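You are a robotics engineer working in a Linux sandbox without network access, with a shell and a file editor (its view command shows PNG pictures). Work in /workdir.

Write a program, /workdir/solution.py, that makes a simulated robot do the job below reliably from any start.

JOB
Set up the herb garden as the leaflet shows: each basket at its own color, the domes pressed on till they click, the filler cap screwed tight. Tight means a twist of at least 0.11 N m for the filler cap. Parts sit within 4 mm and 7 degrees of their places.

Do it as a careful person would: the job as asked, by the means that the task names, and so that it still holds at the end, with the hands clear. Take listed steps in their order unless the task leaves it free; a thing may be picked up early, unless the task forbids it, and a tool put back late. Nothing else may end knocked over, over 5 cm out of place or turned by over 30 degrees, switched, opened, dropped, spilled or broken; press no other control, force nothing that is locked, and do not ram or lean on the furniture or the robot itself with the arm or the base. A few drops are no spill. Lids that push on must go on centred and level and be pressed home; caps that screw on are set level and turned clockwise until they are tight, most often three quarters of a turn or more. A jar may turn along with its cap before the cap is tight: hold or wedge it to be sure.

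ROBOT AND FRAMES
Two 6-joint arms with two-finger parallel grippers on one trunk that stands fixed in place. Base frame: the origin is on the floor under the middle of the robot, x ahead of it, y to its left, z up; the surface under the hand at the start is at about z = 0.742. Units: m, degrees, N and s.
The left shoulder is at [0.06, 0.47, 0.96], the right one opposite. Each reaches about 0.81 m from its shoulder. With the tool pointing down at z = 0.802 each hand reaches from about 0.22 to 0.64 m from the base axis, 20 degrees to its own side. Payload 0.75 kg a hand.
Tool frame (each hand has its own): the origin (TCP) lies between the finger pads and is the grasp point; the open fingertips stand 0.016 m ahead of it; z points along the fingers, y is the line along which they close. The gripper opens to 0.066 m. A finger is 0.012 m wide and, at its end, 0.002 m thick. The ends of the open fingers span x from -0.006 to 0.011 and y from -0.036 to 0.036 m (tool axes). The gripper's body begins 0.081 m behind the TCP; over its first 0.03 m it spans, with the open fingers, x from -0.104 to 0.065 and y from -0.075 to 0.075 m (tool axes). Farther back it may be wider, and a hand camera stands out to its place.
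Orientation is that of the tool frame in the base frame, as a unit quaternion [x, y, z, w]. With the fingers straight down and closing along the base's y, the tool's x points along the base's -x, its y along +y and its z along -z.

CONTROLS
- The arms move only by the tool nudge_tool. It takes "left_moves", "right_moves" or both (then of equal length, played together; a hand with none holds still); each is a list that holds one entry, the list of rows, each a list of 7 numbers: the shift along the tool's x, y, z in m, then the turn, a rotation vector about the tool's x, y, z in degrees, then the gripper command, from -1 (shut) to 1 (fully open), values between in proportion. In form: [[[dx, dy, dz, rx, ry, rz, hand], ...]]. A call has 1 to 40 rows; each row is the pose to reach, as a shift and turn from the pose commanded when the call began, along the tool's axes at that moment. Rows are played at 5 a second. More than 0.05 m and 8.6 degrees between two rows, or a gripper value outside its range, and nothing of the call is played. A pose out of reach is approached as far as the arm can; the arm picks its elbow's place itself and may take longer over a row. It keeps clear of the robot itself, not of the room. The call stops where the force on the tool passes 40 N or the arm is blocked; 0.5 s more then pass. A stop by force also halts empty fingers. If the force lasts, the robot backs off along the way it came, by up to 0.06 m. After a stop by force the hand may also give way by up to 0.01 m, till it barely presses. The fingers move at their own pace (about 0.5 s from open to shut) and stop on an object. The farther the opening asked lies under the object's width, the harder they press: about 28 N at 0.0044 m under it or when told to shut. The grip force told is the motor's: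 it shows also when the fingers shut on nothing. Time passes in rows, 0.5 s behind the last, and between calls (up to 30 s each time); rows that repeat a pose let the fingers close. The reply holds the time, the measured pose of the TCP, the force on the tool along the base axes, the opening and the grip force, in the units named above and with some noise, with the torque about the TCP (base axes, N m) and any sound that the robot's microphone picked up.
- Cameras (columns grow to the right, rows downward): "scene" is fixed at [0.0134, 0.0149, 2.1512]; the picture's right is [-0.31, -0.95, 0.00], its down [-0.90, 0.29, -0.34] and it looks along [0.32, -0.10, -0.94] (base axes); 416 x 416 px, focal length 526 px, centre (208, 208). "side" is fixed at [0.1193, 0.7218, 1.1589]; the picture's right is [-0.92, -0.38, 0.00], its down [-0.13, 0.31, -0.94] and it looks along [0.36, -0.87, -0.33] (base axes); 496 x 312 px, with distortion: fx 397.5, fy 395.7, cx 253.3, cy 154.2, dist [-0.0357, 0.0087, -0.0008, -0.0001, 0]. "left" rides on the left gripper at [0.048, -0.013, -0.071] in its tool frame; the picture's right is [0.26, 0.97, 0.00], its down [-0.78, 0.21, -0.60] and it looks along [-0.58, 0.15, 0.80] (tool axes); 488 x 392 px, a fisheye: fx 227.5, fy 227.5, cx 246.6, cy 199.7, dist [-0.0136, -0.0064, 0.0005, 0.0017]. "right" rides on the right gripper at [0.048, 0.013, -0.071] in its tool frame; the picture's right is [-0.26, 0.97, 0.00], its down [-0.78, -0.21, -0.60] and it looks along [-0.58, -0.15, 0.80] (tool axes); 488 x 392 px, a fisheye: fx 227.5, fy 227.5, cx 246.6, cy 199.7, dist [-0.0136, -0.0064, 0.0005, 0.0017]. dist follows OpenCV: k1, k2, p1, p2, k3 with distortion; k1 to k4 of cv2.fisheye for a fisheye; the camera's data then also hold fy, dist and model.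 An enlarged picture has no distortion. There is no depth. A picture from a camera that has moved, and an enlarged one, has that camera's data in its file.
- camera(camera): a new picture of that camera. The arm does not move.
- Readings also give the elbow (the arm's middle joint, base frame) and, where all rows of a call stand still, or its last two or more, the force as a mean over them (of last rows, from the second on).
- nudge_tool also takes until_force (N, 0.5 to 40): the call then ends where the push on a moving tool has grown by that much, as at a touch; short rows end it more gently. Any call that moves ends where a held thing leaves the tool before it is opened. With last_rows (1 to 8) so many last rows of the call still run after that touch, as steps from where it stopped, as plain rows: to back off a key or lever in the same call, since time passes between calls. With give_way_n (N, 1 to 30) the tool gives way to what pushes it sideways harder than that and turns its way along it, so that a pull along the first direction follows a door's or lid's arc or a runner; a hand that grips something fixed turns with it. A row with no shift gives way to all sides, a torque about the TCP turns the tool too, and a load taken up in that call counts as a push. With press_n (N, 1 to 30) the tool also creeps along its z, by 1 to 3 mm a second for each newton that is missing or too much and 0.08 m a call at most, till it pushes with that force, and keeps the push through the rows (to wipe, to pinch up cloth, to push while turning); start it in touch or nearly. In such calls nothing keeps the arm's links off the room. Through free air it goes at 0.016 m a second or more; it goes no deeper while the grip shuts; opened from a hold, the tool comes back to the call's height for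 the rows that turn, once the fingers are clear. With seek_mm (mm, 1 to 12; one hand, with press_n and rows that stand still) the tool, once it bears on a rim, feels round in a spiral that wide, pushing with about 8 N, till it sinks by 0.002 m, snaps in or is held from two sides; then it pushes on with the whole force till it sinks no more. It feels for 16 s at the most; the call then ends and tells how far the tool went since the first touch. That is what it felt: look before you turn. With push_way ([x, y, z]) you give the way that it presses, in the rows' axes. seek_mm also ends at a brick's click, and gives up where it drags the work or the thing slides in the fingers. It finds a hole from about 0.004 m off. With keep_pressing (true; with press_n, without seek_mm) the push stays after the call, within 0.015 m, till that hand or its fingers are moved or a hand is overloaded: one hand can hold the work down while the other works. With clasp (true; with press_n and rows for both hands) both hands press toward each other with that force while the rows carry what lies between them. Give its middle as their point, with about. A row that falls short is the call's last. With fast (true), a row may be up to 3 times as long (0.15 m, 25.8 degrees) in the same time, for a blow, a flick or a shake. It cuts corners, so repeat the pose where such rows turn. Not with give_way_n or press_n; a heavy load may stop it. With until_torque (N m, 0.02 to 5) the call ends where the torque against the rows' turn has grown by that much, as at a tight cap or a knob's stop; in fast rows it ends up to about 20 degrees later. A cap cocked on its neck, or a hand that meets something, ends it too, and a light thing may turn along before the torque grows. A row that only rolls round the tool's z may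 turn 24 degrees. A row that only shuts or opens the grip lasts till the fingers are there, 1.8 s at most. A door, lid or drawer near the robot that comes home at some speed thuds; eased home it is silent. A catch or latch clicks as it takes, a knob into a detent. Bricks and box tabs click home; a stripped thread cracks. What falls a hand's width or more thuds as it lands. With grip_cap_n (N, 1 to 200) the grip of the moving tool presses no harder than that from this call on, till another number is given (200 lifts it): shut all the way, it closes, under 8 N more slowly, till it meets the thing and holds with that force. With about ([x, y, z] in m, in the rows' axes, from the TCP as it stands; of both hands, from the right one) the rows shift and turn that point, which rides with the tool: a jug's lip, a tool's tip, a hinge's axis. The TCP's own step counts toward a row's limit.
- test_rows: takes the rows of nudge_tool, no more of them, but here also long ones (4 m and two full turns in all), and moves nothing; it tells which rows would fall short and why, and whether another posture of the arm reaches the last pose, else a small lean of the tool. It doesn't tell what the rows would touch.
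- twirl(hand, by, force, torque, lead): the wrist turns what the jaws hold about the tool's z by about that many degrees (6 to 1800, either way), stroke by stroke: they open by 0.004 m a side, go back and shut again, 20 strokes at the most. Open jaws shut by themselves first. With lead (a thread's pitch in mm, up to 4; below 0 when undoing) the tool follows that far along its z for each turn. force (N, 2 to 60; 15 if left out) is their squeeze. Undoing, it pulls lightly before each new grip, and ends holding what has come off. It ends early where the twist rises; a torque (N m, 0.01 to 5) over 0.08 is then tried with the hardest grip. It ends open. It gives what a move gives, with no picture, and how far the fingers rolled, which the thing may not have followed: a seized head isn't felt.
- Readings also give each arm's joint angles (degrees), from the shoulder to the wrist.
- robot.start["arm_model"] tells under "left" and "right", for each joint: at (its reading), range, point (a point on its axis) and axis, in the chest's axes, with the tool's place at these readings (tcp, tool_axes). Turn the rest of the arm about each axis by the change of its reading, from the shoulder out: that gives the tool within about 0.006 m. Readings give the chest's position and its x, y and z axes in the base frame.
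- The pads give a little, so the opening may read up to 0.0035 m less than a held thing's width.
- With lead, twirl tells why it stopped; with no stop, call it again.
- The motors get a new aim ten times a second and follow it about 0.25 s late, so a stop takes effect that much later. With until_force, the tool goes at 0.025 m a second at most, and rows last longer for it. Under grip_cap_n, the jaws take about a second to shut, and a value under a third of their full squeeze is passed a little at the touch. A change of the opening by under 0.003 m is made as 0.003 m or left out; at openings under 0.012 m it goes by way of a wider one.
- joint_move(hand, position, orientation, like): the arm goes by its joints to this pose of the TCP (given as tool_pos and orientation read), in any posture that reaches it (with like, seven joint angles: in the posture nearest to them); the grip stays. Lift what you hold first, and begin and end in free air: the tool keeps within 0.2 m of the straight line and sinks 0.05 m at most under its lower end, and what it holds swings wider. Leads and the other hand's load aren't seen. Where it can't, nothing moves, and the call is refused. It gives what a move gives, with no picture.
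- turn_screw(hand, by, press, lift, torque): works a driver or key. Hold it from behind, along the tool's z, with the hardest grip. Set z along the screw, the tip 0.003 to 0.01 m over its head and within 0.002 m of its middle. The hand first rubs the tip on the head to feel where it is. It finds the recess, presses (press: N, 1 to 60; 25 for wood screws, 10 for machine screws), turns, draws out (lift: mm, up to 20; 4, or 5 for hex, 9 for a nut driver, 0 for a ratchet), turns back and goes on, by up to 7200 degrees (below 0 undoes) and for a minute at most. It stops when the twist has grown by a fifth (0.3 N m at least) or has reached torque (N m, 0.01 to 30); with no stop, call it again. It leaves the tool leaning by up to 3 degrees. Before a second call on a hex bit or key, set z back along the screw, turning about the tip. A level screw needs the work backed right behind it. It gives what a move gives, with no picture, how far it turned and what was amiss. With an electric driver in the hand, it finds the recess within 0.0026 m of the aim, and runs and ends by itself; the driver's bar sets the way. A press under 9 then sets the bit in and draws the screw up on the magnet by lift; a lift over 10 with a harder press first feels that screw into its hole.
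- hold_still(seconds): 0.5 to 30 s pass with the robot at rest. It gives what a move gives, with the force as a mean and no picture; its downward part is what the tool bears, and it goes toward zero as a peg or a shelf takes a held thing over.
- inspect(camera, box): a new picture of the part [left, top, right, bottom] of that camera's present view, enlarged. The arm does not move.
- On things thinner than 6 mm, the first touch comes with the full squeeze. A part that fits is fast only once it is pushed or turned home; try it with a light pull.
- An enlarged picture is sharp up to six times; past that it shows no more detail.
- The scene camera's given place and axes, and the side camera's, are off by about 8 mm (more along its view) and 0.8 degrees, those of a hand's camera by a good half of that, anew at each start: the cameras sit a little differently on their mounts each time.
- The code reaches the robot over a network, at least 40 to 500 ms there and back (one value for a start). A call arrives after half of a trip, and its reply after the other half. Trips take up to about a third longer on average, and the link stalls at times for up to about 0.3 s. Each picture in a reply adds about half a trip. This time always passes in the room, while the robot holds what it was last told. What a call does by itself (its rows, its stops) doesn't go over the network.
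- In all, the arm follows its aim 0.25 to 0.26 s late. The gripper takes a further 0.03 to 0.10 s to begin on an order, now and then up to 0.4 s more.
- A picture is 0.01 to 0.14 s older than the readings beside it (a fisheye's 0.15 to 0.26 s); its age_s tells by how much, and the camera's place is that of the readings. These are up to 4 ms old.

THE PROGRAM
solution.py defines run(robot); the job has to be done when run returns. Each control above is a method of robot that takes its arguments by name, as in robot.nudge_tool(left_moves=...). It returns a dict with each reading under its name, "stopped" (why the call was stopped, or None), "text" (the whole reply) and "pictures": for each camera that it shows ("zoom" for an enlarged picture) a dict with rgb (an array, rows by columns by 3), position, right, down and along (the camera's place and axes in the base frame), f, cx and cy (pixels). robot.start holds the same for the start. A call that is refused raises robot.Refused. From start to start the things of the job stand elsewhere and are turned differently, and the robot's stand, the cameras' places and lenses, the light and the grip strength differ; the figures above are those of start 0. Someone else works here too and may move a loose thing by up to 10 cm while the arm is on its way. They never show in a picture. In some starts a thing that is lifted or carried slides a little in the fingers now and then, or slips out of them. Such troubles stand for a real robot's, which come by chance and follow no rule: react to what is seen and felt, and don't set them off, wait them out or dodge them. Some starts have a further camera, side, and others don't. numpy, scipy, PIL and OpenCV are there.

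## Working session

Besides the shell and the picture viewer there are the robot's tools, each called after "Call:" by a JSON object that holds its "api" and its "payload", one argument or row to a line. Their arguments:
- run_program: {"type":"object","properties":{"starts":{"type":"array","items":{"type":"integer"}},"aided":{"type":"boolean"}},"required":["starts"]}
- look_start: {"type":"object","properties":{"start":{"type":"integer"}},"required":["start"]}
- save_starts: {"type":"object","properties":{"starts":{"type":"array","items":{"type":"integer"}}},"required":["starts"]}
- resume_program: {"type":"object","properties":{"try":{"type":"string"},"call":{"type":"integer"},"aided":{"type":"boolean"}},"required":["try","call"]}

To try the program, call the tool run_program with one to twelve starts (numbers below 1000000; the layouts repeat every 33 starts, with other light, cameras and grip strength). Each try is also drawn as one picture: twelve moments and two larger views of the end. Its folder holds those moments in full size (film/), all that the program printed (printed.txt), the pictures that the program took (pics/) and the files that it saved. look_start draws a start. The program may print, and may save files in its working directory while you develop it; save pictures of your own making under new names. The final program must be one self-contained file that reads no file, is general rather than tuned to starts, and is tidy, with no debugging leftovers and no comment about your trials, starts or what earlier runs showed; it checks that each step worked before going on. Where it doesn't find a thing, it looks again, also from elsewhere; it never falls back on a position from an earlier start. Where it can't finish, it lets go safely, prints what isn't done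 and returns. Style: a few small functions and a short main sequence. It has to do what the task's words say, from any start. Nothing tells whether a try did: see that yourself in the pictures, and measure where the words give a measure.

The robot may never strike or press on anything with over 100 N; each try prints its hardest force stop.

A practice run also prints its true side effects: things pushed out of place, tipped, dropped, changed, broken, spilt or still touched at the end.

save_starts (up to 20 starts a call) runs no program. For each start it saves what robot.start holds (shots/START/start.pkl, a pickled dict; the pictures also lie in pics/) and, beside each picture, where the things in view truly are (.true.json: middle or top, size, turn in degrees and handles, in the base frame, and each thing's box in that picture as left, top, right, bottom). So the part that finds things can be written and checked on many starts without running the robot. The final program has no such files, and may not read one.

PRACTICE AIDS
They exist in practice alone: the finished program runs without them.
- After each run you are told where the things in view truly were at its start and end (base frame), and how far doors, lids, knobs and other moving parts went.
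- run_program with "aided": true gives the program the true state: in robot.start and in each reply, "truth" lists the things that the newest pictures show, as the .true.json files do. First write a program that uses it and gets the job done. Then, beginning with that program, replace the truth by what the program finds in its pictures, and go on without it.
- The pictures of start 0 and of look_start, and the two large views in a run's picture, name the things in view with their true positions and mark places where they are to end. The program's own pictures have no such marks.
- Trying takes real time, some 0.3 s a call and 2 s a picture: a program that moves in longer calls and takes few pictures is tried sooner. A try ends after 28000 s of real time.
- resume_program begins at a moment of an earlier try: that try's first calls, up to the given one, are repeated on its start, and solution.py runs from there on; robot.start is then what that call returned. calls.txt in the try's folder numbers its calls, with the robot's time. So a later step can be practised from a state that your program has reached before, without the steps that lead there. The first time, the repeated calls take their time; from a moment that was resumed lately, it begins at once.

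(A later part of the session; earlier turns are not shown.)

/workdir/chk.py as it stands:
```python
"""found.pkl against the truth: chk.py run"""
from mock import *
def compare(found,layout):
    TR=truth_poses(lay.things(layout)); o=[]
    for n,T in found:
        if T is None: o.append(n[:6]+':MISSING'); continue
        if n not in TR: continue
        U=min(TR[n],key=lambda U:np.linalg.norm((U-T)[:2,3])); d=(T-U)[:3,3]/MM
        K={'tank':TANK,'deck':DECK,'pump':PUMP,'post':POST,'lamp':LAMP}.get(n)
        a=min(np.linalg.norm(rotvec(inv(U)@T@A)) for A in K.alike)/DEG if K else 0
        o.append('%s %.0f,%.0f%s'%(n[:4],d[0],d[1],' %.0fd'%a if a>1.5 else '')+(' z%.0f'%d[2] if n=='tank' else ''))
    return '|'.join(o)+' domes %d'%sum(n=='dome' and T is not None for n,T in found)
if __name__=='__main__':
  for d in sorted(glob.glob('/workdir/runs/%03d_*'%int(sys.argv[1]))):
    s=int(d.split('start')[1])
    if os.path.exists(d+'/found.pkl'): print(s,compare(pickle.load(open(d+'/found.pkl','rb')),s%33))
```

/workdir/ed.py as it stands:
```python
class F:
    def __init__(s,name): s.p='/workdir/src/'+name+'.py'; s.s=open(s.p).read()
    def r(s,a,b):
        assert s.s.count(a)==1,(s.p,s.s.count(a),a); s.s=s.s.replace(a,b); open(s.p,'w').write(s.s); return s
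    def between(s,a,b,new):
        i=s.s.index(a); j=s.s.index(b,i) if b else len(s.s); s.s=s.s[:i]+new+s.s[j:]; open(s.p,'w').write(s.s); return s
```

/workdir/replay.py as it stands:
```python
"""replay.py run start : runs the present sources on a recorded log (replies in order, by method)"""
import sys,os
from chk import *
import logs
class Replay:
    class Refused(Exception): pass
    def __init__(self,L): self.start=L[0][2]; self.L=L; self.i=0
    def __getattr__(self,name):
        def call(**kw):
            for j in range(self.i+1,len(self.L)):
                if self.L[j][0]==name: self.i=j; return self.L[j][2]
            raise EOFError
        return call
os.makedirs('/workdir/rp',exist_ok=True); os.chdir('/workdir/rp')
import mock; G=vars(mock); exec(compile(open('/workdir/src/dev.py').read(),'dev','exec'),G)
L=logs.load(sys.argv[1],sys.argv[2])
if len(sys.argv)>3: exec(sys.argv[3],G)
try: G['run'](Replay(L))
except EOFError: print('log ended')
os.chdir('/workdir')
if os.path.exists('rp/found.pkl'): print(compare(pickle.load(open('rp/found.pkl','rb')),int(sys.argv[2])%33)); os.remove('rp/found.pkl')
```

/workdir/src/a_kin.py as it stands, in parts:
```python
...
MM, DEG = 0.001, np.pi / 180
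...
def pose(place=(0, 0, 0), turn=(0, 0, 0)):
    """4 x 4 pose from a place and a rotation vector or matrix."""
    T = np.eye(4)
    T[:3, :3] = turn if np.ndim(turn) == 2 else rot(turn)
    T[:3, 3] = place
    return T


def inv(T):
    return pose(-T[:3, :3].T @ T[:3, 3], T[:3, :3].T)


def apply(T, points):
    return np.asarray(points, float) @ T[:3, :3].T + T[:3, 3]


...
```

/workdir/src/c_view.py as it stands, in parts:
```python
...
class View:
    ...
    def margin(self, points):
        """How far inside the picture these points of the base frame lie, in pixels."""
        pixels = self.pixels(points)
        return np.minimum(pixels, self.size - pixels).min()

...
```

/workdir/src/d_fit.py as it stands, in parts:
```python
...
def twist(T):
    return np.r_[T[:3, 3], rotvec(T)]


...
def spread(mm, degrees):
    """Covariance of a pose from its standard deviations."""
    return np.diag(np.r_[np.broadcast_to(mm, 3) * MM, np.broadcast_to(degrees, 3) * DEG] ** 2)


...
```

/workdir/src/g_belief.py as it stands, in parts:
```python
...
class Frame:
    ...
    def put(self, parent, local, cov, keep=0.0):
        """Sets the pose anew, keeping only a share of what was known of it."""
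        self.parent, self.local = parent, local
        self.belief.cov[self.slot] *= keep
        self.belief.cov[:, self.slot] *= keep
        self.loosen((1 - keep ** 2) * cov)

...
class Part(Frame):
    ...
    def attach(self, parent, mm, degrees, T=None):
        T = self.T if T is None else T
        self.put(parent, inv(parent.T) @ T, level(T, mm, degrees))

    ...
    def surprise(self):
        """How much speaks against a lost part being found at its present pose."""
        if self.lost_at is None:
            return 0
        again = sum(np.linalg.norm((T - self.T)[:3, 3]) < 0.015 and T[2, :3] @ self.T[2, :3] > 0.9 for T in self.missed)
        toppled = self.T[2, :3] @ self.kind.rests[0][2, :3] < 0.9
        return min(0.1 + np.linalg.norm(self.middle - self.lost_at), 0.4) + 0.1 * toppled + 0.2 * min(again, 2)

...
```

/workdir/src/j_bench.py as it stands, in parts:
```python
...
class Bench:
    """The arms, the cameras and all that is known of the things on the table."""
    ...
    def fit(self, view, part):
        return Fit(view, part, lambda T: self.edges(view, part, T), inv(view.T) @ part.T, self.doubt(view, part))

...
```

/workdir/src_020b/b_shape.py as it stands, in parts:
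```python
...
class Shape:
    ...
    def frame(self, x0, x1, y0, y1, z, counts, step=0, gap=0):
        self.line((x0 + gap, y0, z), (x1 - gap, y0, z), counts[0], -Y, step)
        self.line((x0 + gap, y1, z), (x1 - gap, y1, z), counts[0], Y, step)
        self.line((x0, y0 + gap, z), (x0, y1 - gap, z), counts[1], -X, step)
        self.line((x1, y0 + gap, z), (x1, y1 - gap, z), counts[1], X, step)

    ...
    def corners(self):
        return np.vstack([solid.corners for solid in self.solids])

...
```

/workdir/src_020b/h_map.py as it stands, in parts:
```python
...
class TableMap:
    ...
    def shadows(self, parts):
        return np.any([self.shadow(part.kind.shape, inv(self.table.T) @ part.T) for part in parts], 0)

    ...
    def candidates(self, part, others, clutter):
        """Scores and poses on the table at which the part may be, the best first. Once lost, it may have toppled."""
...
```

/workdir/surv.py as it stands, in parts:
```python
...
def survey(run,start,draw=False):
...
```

View /workdir/v/a.png

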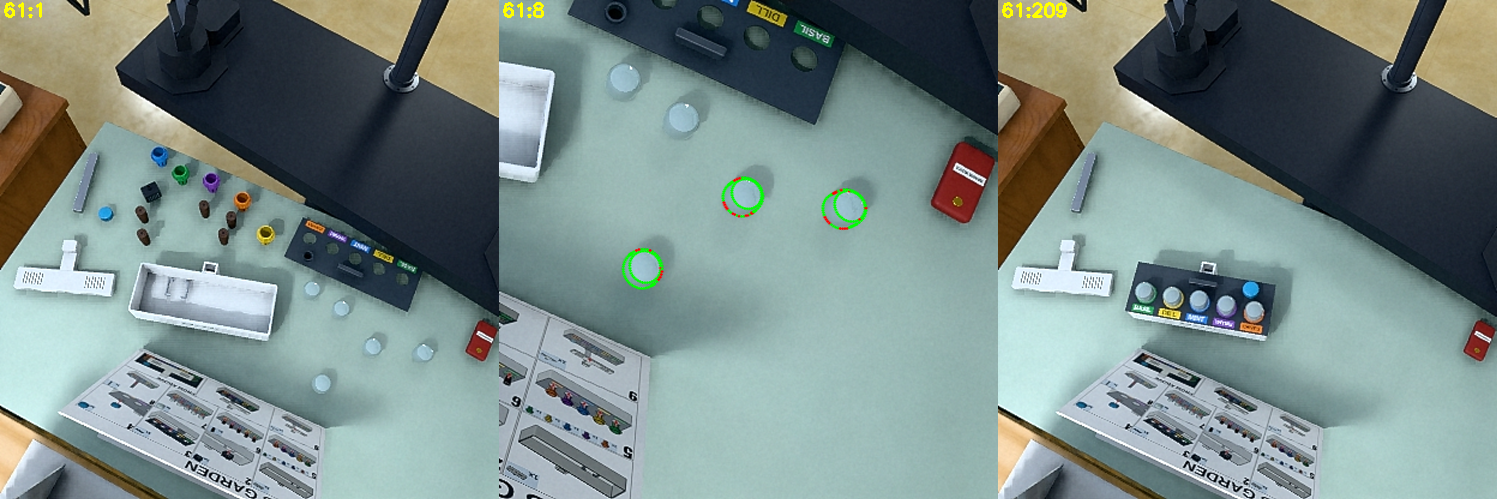

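```bash
cd /workdir && cat src/h_map.py; cat surv.py | head -50
```

```text
# ---------------------------------------------------------------- finding things by colour

# Red and blue against green, and brightness, as logarithms against the table's colour: means, then spreads.
COLOURS = {'table': (0, 0, -0.05, 0.025, 0.022, 0.35), 'white': (0.09, 0.085, 0.1, 0.028, 0.028, 0.35),
           'grey': (0.075, 0.12, -0.15, 0.045, 0.045, 0.28), 'clear': (-0.018, 0.068, 0.1, 0.025, 0.024, 0.25),
           'dark': (-0.04, 0.16, -1.2, 0.11, 0.1, 0.35), 'brown': (0.41, -0.3, -1.2, 0.12, 0.2, 0.4),
           'green': (-1.2, -0.65, -0.6, 0.4, 0.22, 0.5), 'yellow': (0.28, -1.4, -0.2, 0.08, 0.4, 0.5),
           'blue': (-1.0, 0.45, -0.5, 0.35, 0.15, 0.5), 'purple': (0.87, 1.15, -1.5, 0.3, 0.35, 0.7),
           'orange': (0.76, -1.15, -0.6, 0.14, 0.35, 0.5), 'shade': (-0.07, -0.03, -0.8, 0.08, 0.06, 0.25)}
CELL, CORNER, CELLS = 2 * MM, np.array([0.1, -0.85]), np.array([500, 800])
BASE_PLATE = Shape(box(-200, 180, -620, 620, 773, 835))


def colours_of(rgb, table):
    """For each colour's name, the pixels that may have that colour."""
    light = np.log(rgb + 8) - np.log(table + 8)
    values = np.stack([light[..., 0] - light[..., 1], light[..., 2] - light[..., 1], light[..., 1]], -1)
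    costs = np.array([(((values - c[:3]) / c[3:]) ** 2).sum(-1) for c in np.float32(list(COLOURS.values()))])
    return {name: (cost < costs.min(0) + 3) & (cost <= costs[0]) & (cost < 14) for name, cost in zip(COLOURS, costs)}


def covers(region, points):
    cells = np.clip(np.int32((points[..., :2] - CORNER) / CELL), 0, CELLS - 1)
    return region[cells[..., 0], cells[..., 1]] > 0


def hull(region):
    """The convex outline round the large pieces of a region, filled."""
    region = cv2.morphologyEx(np.uint8(region), cv2.MORPH_OPEN, np.ones((7, 7)))
    pieces = cv2.findContours(region, cv2.RETR_EXTERNAL, cv2.CHAIN_APPROX_SIMPLE)[0]
    pieces = [piece for piece in pieces if cv2.contourArea(piece) >= 0.15 * max(map(cv2.contourArea, pieces))]
    return cv2.fillConvexPoly(0 * region, cv2.convexHull(np.vstack(pieces)), 1) if pieces else region


class TableMap:
    """Pictures of one camera, thrown onto the table's plane and sorted by colour. top is what surely is
    the table's top; ground takes in its shaded borders too."""

    def __init__(self, views, table, parts):
        self.table, self.eye, camera = table, apply(inv(table.T), views[0].T[:3, 3]), views[0].camera
        flat = CORNER + CELL * np.indices(CELLS).transpose(1, 2, 0)
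        points = apply(table.T, np.dstack([flat, 0 * flat[..., 0]]))
        rgb, self.seen = np.zeros(points.shape, np.float32), np.zeros(CELLS, bool)
        for view in views:
            pixels = view.pixels(points)
            shown = view.shows(pixels, 1)
            rgb[shown], self.seen = view.sample(pixels)[shown], self.seen | shown
        if camera.parent:
            local = apply(inv(camera.parent.T), points[self.seen])
            self.seen[self.seen] = ~camera.fingers.hides(local, camera.local[:3, 3], 1.5 * MM)
        self.seen &= ~self.shadow(BASE_PLATE, inv(table.T))
        rgb = cv2.GaussianBlur(rgb, (0, 0), 0.8)
        middle = self.seen & (np.abs(flat - (0.47, 0)) < (0.2, 0.45)).all(2) & ~self.shadows(parts)
        top = middle & (rgb[..., 1] >= np.percentile(rgb[middle, 1], 30))
        for _ in range(2):
            self.colours = colours_of(rgb, np.median(rgb[top] / rgb[top, 1:2], 0) * np.median(rgb[top, 1]))
            top = self.colours['table'] & middle
        self.bare = self.seen & (self.colours['table'] | self.colours['shade'])
        self.top = hull(self.seen & self.colours['table'])
        self.ground = hull(self.top | self.bare & cv2.dilate(self.top, np.ones((51, 51))))

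    def cells(self, points):
        """Where points above the table appear in the map."""
        scale = self.eye[2] / np.maximum(self.eye[2] - points[..., 2:], 0.02)
        return (self.eye[:2] + scale * (points[..., :2] - self.eye[:2]) - CORNER) / CELL

    def shadow(self, shape, T, low=(0, 0), size=CELLS):
        mask = np.zeros(size, np.uint8)
        for solid in shape.solids:
            corners = (self.cells(apply(T, solid.corners)) - low)[:, ::-1]
            cv2.fillConvexPoly(mask, cv2.convexHull(np.int32(8 * corners)), 1, shift=3)
        return mask > 0

    def shadows(self, parts):
        return np.any([self.shadow(part.kind.shape, inv(self.table.T) @ part.T) for part in parts], 0)

    def match(self, shape, T, marks, reach):
        """How well the part's shadow fits the marks near the pose T, and the pose where it fits best."""
        cells = self.cells(apply(T, shape.corners()))
        low, size = np.int32(cells.min(0)) - 4, np.int32(np.ptp(cells, axis=0)) + 10
        inside = np.float32(self.shadow(shape, T, low, size))
        ring = cv2.dilate(inside, np.ones((7, 7))) - inside
        window = cv2.warpAffine(marks, np.float32([[1, 0, reach - low[1]], [0, 1, reach - low[0]]]),
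                                tuple(size[::-1] + 2 * reach))
        scores = (cv2.matchTemplate(window, inside / inside.sum(), cv2.TM_CCORR)
                  - cv2.matchTemplate(np.maximum(window, 0), ring / ring.sum(), cv2.TM_CCORR))
        step = np.array(np.unravel_index(scores.argmax(), scores.shape)) - reach
        return scores.max(), pose(np.r_[step * CELL, 0]) @ T

    def candidates(self, part, others, clutter):
        """Scores and poses on the table at which the part may be, the best first. Once lost, it may have toppled."""
        free = (self.seen & ~clutter & ~self.shadows(others)) * cv2.dilate(self.ground, np.ones((15, 15)))
        free, own = cv2.erode(free, np.ones((3, 3))), self.colours[part.colour]
        marks = np.float32(free * np.select([own, self.bare], [1, -0.2 if part.colour == 'clear' else -0.7], -0.2))
        blobs = cv2.morphologyEx(free * own, cv2.MORPH_CLOSE, np.ones((3, 3)))
        _, _, stats, middles = cv2.connectedComponentsWithStats(cv2.morphologyEx(blobs, cv2.MORPH_OPEN, np.ones((3, 3))))
        shape, rests, found = part.kind.shape, part.kind.rests[:1 if part.lost_at is None else None], []
        area = self.shadow(shape, pose((0.45, 0, 0)) @ rests[0]).sum()
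        for stat, middle in zip(stats[1:], middles[1:]):
            if 0.25 * area < stat[4] < 10 * area:
                reach = int(max(stat[2:4]) / 3 + 4)
                for rest in rests:
                    upright = part.kind.round and abs(rest[2, 2]) > 0.9
                    tries = [self.match(shape, self.centred(shape, T @ rest, middle[::-1]), marks, reach)
                             for T in turns(1 if upright else 48)]
                    for i, (score, T) in enumerate(tries):
                        if score >= max(0.15, tries[i - 1][0], tries[(i + 1) % len(tries)][0]):
                            found.append(self.match(shape, T, marks, reach))
        found = [(score, T) for score, T in found if covers(self.ground, apply(T, part.kind.middle))]
        return sorted(found, key=lambda pair: -pair[0])

    def centred(self, shape, T, cell):
        for _ in range(4):
            cells = self.cells(apply(T, shape.corners()))
            T = pose(np.r_[0.9 * CELL * (cell - (cells.max(0) + cells.min(0)) / 2), 0]) @ T
        return T
"""surv.py run start : replays the survey, draws the colour map"""
import sys,os
from chk import *
import mock,logs
def survey(run,start,draw=False):
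    L=logs.load(run,start)
    class Replay:
        class Refused(Exception): pass
        def __init__(s): s.start=L[0][2]; s.i=0
        def __getattr__(s,name):
            def call(**kw):
                for j in range(s.i+1,len(L)):
                    if L[j][0]==name and L[j][1].get('camera')==kw.get('camera'): s.i=j; return L[j][2]
                raise EOFError
            return call
    b=Bench(Replay()); charts=[]; init=TableMap.__init__
    def g(s,views,*t): init(s,views,*t); charts.append((s,views))
    TableMap.__init__=g; b.find(b.overview(),b.parts); TableMap.__init__=init
    c,views=charts[-1]
    if draw:
        flat=CORNER+CELL*np.indices(CELLS).transpose(1,2,0); P=apply(b.table.T,np.dstack([flat,0*flat[...,0]])); rgb=np.zeros(P.shape,np.uint8)
        for v in views: px=v.pixels(P); s=v.shows(px,1); rgb[s]=v.sample(px)[s]
        pal=dict(table=(0,90,0),shade=(0,50,0),white=(255,255,255),grey=(150,150,150),clear=(120,255,255),dark=(60,60,90),brown=(140,70,20),green=(0,255,0),yellow=(255,255,0),blue=(0,0,255),purple=(160,0,255),orange=(255,130,0))
        m=np.zeros_like(rgb)
        for k,v in pal.items(): m[c.colours[k]&c.seen]=v
        for p in b.known():
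            cv2.drawContours(rgb,cv2.findContours(np.uint8(c.shadow(p.kind.shape,inv(b.table.T)@p.T)),cv2.RETR_EXTERNAL,cv2.CHAIN_APPROX_SIMPLE)[0],-1,(255,0,0),1)
        cv2.imwrite('/workdir/v/a.png',np.vstack([rgb[:420][::-1,::-1],m[:420][::-1,::-1]])[...,::-1])
    return b,c,views
if __name__=='__main__':
    for s in sys.argv[2:]:
        b,c,v=survey(sys.argv[1],s,True); print(s,compare([(p.name,p.T if p.parent else None) for p in b.parts],int(s)%33))
```

```bash
cd /workdir && python3 surv.py 21 61 | cut -c1-400; cat chk.py | head -30
```

```text
61 tank -7,-15 z10|deck -12,-14|lamp -5,-17|post 342,597 76d|blue -11,-21|gree -10,-20|oran -11,-18|purp -11,-19|yell -10,-16|fill -7,-20|pump -9,-19|spon -10,-17|spon -10,-18|spon -9,-17|spon -8,-19|spon -8,-18 domes 5
"""found.pkl against the truth: chk.py run"""
from mock import *
def compare(found,layout):
    TR=truth_poses(lay.things(layout)); o=[]
    for n,T in found:
        if T is None: o.append(n[:6]+':MISSING'); continue
        if n not in TR: continue
        U=min(TR[n],key=lambda U:np.linalg.norm((U-T)[:2,3])); d=(T-U)[:3,3]/MM
        K={'tank':TANK,'deck':DECK,'pump':PUMP,'post':POST,'lamp':LAMP}.get(n)
        a=min(np.linalg.norm(rotvec(inv(U)@T@A)) for A in K.alike)/DEG if K else 0
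        o.append('%s %.0f,%.0f%s'%(n[:4],d[0],d[1],' %.0fd'%a if a>1.5 else '')+(' z%.0f'%d[2] if n=='tank' else ''))
    return '|'.join(o)+' domes %d'%sum(n=='dome' and T is not None for n,T in found)
if __name__=='__main__':
  for d in sorted(glob.glob('/workdir/runs/%03d_*'%int(sys.argv[1]))):
    s=int(d.split('start')[1])
    if os.path.exists(d+'/found.pkl'): print(s,compare(pickle.load(open(d+'/found.pkl','rb')),s%33))
```

View /workdir/v/a.png

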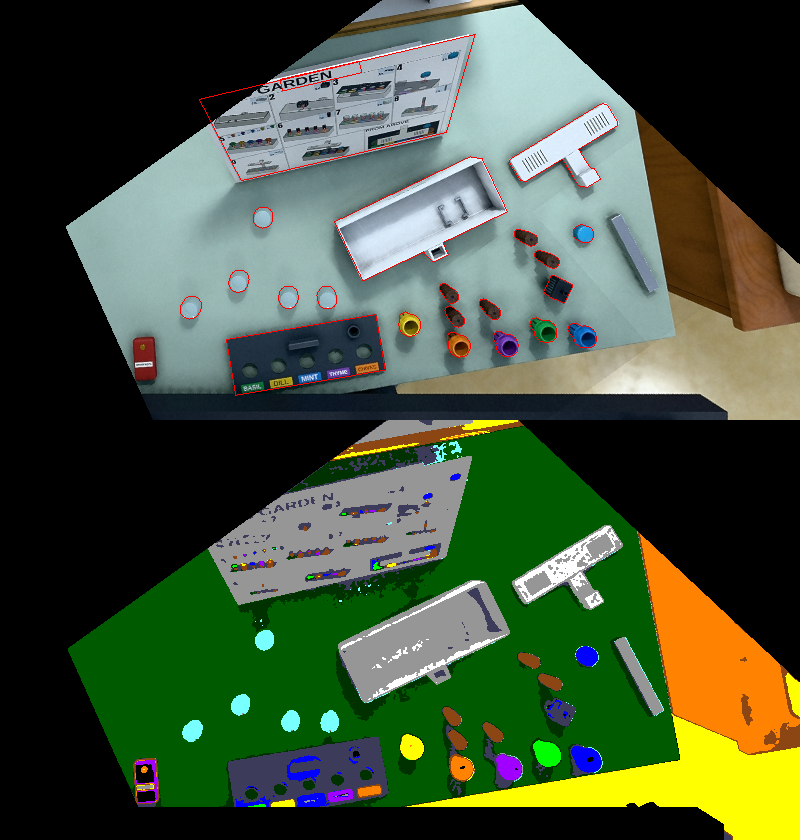

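```bash
cd /workdir && cat > t.py <<'E'
from surv import *
b,c,views=survey(21,61); p=b.post; p.put(None,pose(),spread(0,0))
known=[b.leaflet,b.tank,b.deck,b.lamp]
for s,T in c.candidates(p,known,b.clutter)[:8]:
    p.attach(b.table,(4,4,.1),(.1,.1,5),b.table.T@T)
    v=max(views,key=lambda view: view.margin(apply(p.T,p.kind.shape.corners()))); f=b.fit(v,p)
    print(round(s,2),T[:2,3].round(3),round(f.share,2),f.count,v.margin(apply(p.T,p.kind.shape.corners())))
cv2.imwrite('v/a.png',np.dstack([c.ground*100,c.top*100,c.colours['grey']*np.uint8(255)*c.seen])[:420][::-1,::-1])
E
python3 t.py
```

```text
0.67 [ 0.43 -0.52] 0.89 120 69.2949247274529
0.67 [ 0.43 -0.52] 0.89 120 69.29492472745284
0.17 [0.8 0.1] 0.89 44 9.161308098718223
0.17 [0.8 0.1] 0.89 44 9.161308098718223
```

View /workdir/v/a.png

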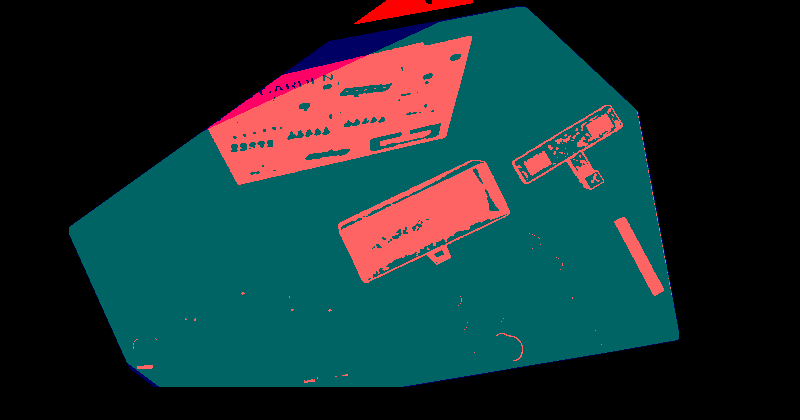

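```bash
cd /workdir && cat > t.py <<'E'
from surv import *
fit0=Bench.fit
def fit(b,v,p):
    f=fit0(b,v,p)
    if p.name=='post': print(p.T[:2,3].round(3),round(f.share,2),f.count,(twist(inv(p.T)@v.T@f.T)/([MM]*3+[DEG]*3)).round(1))
    return f
Bench.fit=fit
b,c,views=survey(21,61)
E
python3 t.py | head -8; cat rall.sh
```

```text
[0.79 0.12] 0.84 40 [-11.6   2.1   7.2  -0.3  -2.   -0.4]
[0.79 0.12] 0.86 41 [ 11.9   2.7 -12.2   0.5  -2.    0.4]
[ 0.43 -0.52] 0.86 120 [ 6.8  6.1  8.7  0.1 -1.9  0.3]
[ 0.43 -0.52] 0.87 120 [-7.3  7.2 -9.2 -0.1 -1.9 -0.3]
# replays look_around on logged tries
for a in "$@"; do r=${a%:*}; s=${a#*:}; echo -n "$a "; python3 replay.py $r $s "
def _run(robot):
    b=Bench(robot); look_around(b)
" 2>&1 | tail -2 | cut -c1-330 | tr '\n' ' '; grep -h "^.*ARM" rp/dev.txt | sed 's/  */ /g' | cut -d']' -f1 | cut -d' ' -f6- | tr '\n' ' '; echo; grep -h "ARM" runs/$(printf %03d $r)_*start$s/dev.txt | sed 's/  */ /g' | cut -d']' -f1 | cut -d' ' -f6- | tr '\n' ' '; echo; done
```

```bash
cd /workdir && python3 - <<'E'
from ed import F
f=F('j_bench')
f.r('''                part.attach(self.table, (100, 100, 0.1), (0.1, 0.1, 20), self.table.T @ T)
                fits.append(fit)
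        for fit in fits:
''','''                part.attach(self.table, 0, 0, fit.view.T @ fit.T)
                fits.append((fit, T))
        for fit, T in fits:
            fit.frame.attach(self.table, (100, 100, 0.1), (0.1, 0.1, 20), self.table.T @ T)
''')
F('g_belief').between("    def surprise","    def jolt",'''    def surprise(self):
        """How much speaks against the part being found at its present pose."""
        again = sum(np.linalg.norm((T - self.T)[:3, 3]) < 0.015 and T[2, :3] @ self.T[2, :3] > 0.9 for T in self.missed)
        toppled = self.T[2, :3] @ self.kind.rests[0][2, :3] < 0.9
        far = 0 if self.lost_at is None else min(0.1 + np.linalg.norm(self.middle - self.lost_at), 0.4)
        return far + 0.1 * toppled + 0.2 * min(again, 2)

''')
f=F('h_map')
f.r('''the best first. Once lost, it may have toppled."""
        free = (self.seen & ~clutter & ~self.shadows(others))''','''the best first. Once lost, it may have toppled,
        but it is none of the clutter that lay there before."""
        lost = part.lost_at is not None
        free = (self.seen & ~(clutter & lost) & ~self.shadows(others))''')
f.r("rests[:1 if part.lost_at is None else None]","rests[:None if lost else 1]")
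F('l_look').r('''    if missing:
        raise''','''    for part in missing:
        part.lost_at = None
    if missing:
        raise''')
E
python3 surv.py 21 54 55 56 57 58 59 60 61 | cut -c1-260;  python3 surv.py 20 46 47 48 49 50 51 52 53 | cut -c1-260
```

```text
54 tank 6,-4 z-1|deck 6,-3|lamp 6,-5|post 5,-5|blue 5,-4|gree 4,-4|oran 5,-4|purp 4,-4|yell 5,-3|fill 5,-5|pump 5,-5|spon 7,-4|spon 6,-3|spon 7,-4|spon 6,-2|spon 5,-5 domes 5
55 tank -1,-6 z1|deck -0,-5|lamp -1,-8|post -3,-8|blue -3,-7|gree -2,-7|oran -1,-6|purp -2,-6|yell -1,-6|fill -2,-8|pump -3,-8|spon 1,-7|spon -2,-8|spon -1,-8|sponge:MISSING|sponge:MISSING domes 5
56 tank -15,3 z-1|deck -16,6|lamp -18,1|post -20,1|blue -19,3|gree -18,4|oran -18,5|purp -18,4|yell -16,4|fill -19,2|pump -20,1|spon -13,4|spon -18,3|spon -14,3|spon -18,2|spon -14,5 domes 5
57 tank 22,2 z9|deck 18,3|lamp 28,1|post 27,-1|blue 25,-1|gree 24,-1|oran 22,1|purp 24,1|yell 21,2|fill 27,1|pump 28,-0|spon 23,4|spon 25,3|spon 25,-0|spon 22,5|sponge:MISSING domes 5
58 tank 0,0 z-9|deck 1,0|lamp 0,-1|post -0,-0|blue 0,-1|gree 1,-0|oran 0,-0|purp 0,-0|yell 1,0|fill 0,0|pump 269,59 35d|spon 0,-0|spon -0,0|spon 1,0|spon -0,0|spon 0,-1|dome:MISSING|dome:MISSING domes 3
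59 tank 5,-0 z8|deck 6,3|lamp 5,-3|post 3,-2|blue 3,-2|gree 4,-1|oran 4,0|purp 4,-0|yell 5,1|fill 5,-2|pump 5,-2|spon 7,0|spon 3,-2|spon 7,1|spon 7,2|spon 5,-2 domes 5
60 tank -6,7 z7|deck -7,10|lamp -7,5|post -7,5|blue -8,5|gree -8,6|oran -8,7|purp -8,7|yell -2,712|fill -8,6|pump -5,7|spon -7,7|spon -7,6|spon -6,6|spon -6,9|spon -7,6|dome:MISSING|dome:MISSING domes 3
61 tank -7,-15 z10|deck -11,-14|lamp -5,-17|post -7,-22|blue -10,-21|gree -9,-20|oran -11,-18|purp -10,-19|yell -10,-16|fill -6,-20|pump -8,-19|spon -9,-17|spon -9,-18|spon -9,-17|spon -7,-19|spon -7,-18 domes 5
46 tank -2,-0 z-4|deck -0,4|lamp -4,-2|post -5,-1|blue -5,-0|gree -4,-1|oran -4,1|purp -4,2|yell -3,2|fill -3,0|pump -4,0|spon -2,-2|spon -2,-2|spon -0,-1|spon -5,1|spon -3,-1 domes 5
47 tank -13,-1 z-0|deck -16,-1|lamp -12,-1|post -13,-3|blue -13,-2|gree -13,-2|orange:MISSING|purple:MISSING|yell -15,-2|fill -13,-1|pump -12,-3|spon -14,-1|spon -13,-1|spon -14,-1|spon -13,-1|sponge:MISSING domes 5
48 tank 12,-3 z-4|deck 12,-2|lamp 13,-7|post 10,-6|blue b:MISSING|green :MISSING|oran 11,-2|purp 11,-4|yell 11,-4|fill 11,-6|pump 11,-4|spon 12,-3|spon 10,-8|spon 11,-5|spon 13,-5|spon 14,-2 domes 5
49 tank 16,2 z3|deck 14,6|lamp 18,1|post 27,-45 56d|blue 14,2|gree 15,1|oran 14,2|purp 15,2|yell 14,3|fill 16,1|pump 16,1|spon 14,2|spon 15,2|spon 18,3|spon 17,2|sponge:MISSING domes 5
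50 tank 1,1 z-3|deck 1,3|lamp 0,-3|post -2,-1|blue -2,0|gree -2,-0|oran -1,1|purp -2,1|yell -0,2|fill -1,1|pump -0,-1|spon -4,-2|spon -1,-2|spon -0,-2|spon 3,1|spon 1,1 domes 5
51 tank 2,11 z-5|deck -3,13|lamp 2,9|post 0,9|blue -0,8|gree 1,9|oran -1,9|purp -0,8|yell -0,11|fill 1,9|pump 1,8|spon 1,8|spon 2,12|spon 0,10|spon 2,11|sponge:MISSING domes 5
52 tank 22,6 z5|deck 18,9|lamp 23,5|post 23,4|blue 20,5|gree 19,4|oran 19,6|purp 19,5|yell 19,6|fill 21,5|pump 21,3|spon 20,7|spon 19,5|spon 20,5|spon 21,4|spon 21,4 domes 5
53 tank -1,-12 z6|deck 0,-11|lamp -2,-14|post -3,-13|blue -2,-12|gree -2,-13|oran -2,-12|purple:MISSING|yell -0,-13|fill -2,-14|pump -2,-13|spon -2,-12|spon -1,-13|spon -2,-12|spon -3,-13|spon -2,-12 domes 5
```

```bash
cd /workdir && python3 surv.py 21 58 >/dev/null; cp v/a.png v/b.png; python3 surv.py 21 60 > /dev/null; python3 -c "
import cv2,numpy as np
cv2.imwrite('v/a.png',np.hstack([cv2.imread('v/b.png'),cv2.imread('v/a.png')]))"; grep -E "yellow" runs/021_start60/dev.txt | grep -E "scene|PLAN" | head -4 | cut -c1-120; grep -E "pump" runs/021_start58/dev.txt | head -4 | cut -c1-120; grep -E "PLAN post" runs/020_start49/dev.txt | head -2
```

```text
  15   13 p9    fit scene yellow basket 0.92 110 m 1.33 [ 1.3 -6.1  2.7 -0.3 -0.1  0. ]
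 215  407 p87 PLAN yellow basket [ 0.32 -0.06] right tilt 10 width 0.031 stop None
  14   13 p8    fit scene pump 0.80 102 m 1.07 [-3.5 -1.5  2.9 -0.1  0.1 -6.4]
  22   39 p12    fit left pump 0.83 81 m 0.92 [-0.2 -0.1 -0.2  0.  -0.  -1.2]
  27   55 p14    fit right pump 0.67 102 m 0.73 [ 0.1 -0.4 -0.4  0.1 -0.  -0.2]
  29   60 p15    fit right pump 0.68 78 m 0.73 [-0.   0.2 -0.4 -0.  -0.  -0.1]
```

View /workdir/v/a.png

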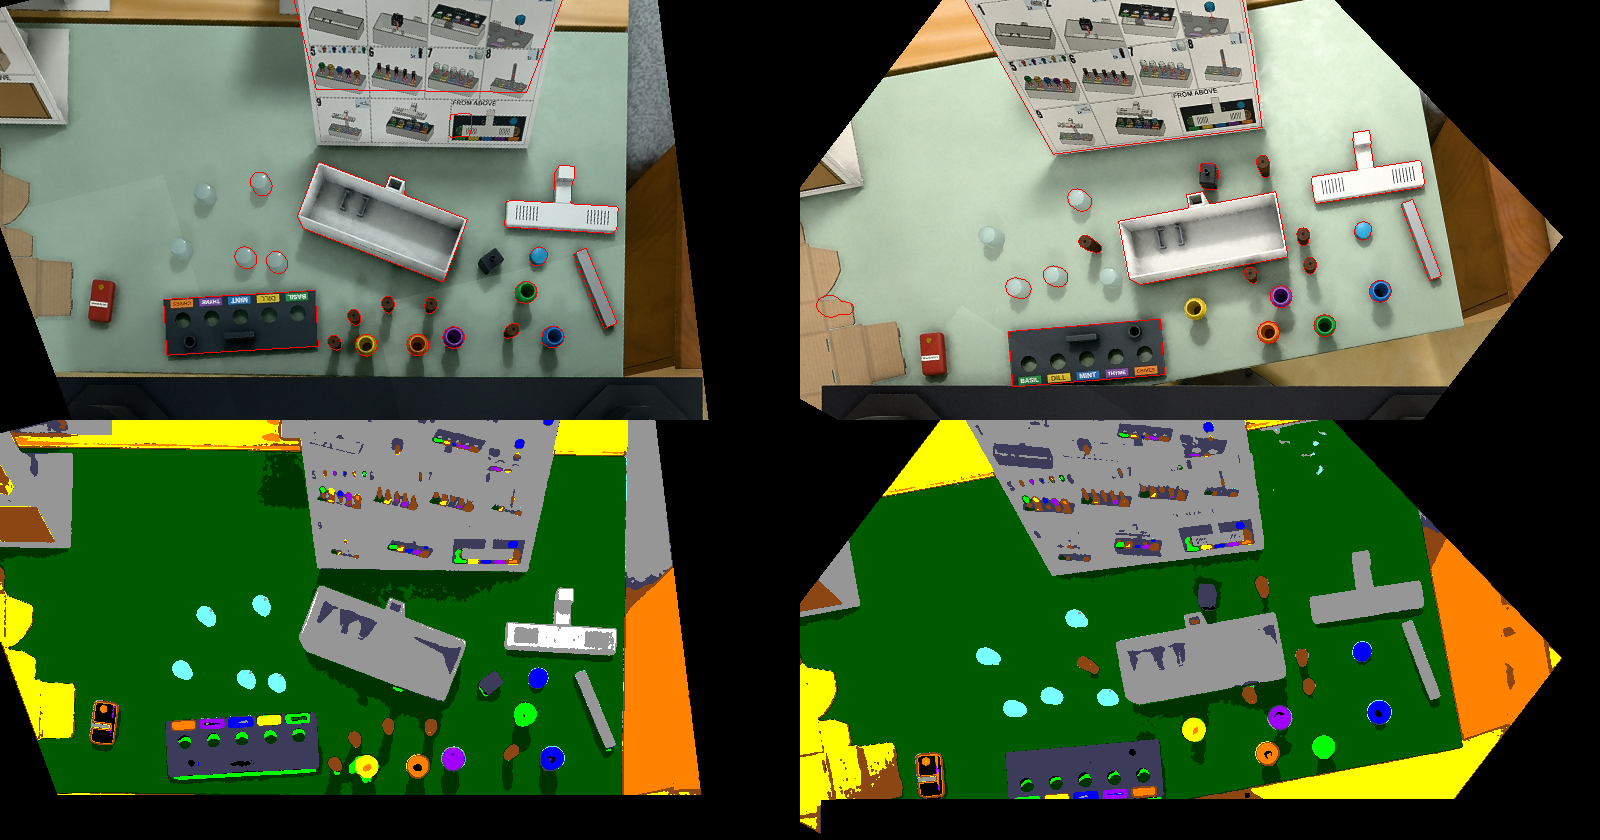

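```bash
cd /workdir && wc -l src/*.py && cat build.sh
```

```text
   57 src/a_kin.py
  145 src/b_shape.py
  102 src/c_view.py
  114 src/d_fit.py
   84 src/dev.py
  206 src/e_parts.py
   55 src/f_chain.py
  175 src/g_belief.py
  120 src/h_map.py
  153 src/i_arm.py
  164 src/j_bench.py
  140 src/k_plan.py
  119 src/l_look.py
  245 src/m_handle.py
   85 src/n_finish.py
   79 src/y_main.py
 2043 total
#!/bin/sh
cd /workdir; if [ "$1" = dev ]; then cat src/[a-y]_*.py src/dev.py $2 > solution.py; else cat src/[a-y]_*.py > solution.py; fi; python3 -m py_compile solution.py; wc -l solution.py
```

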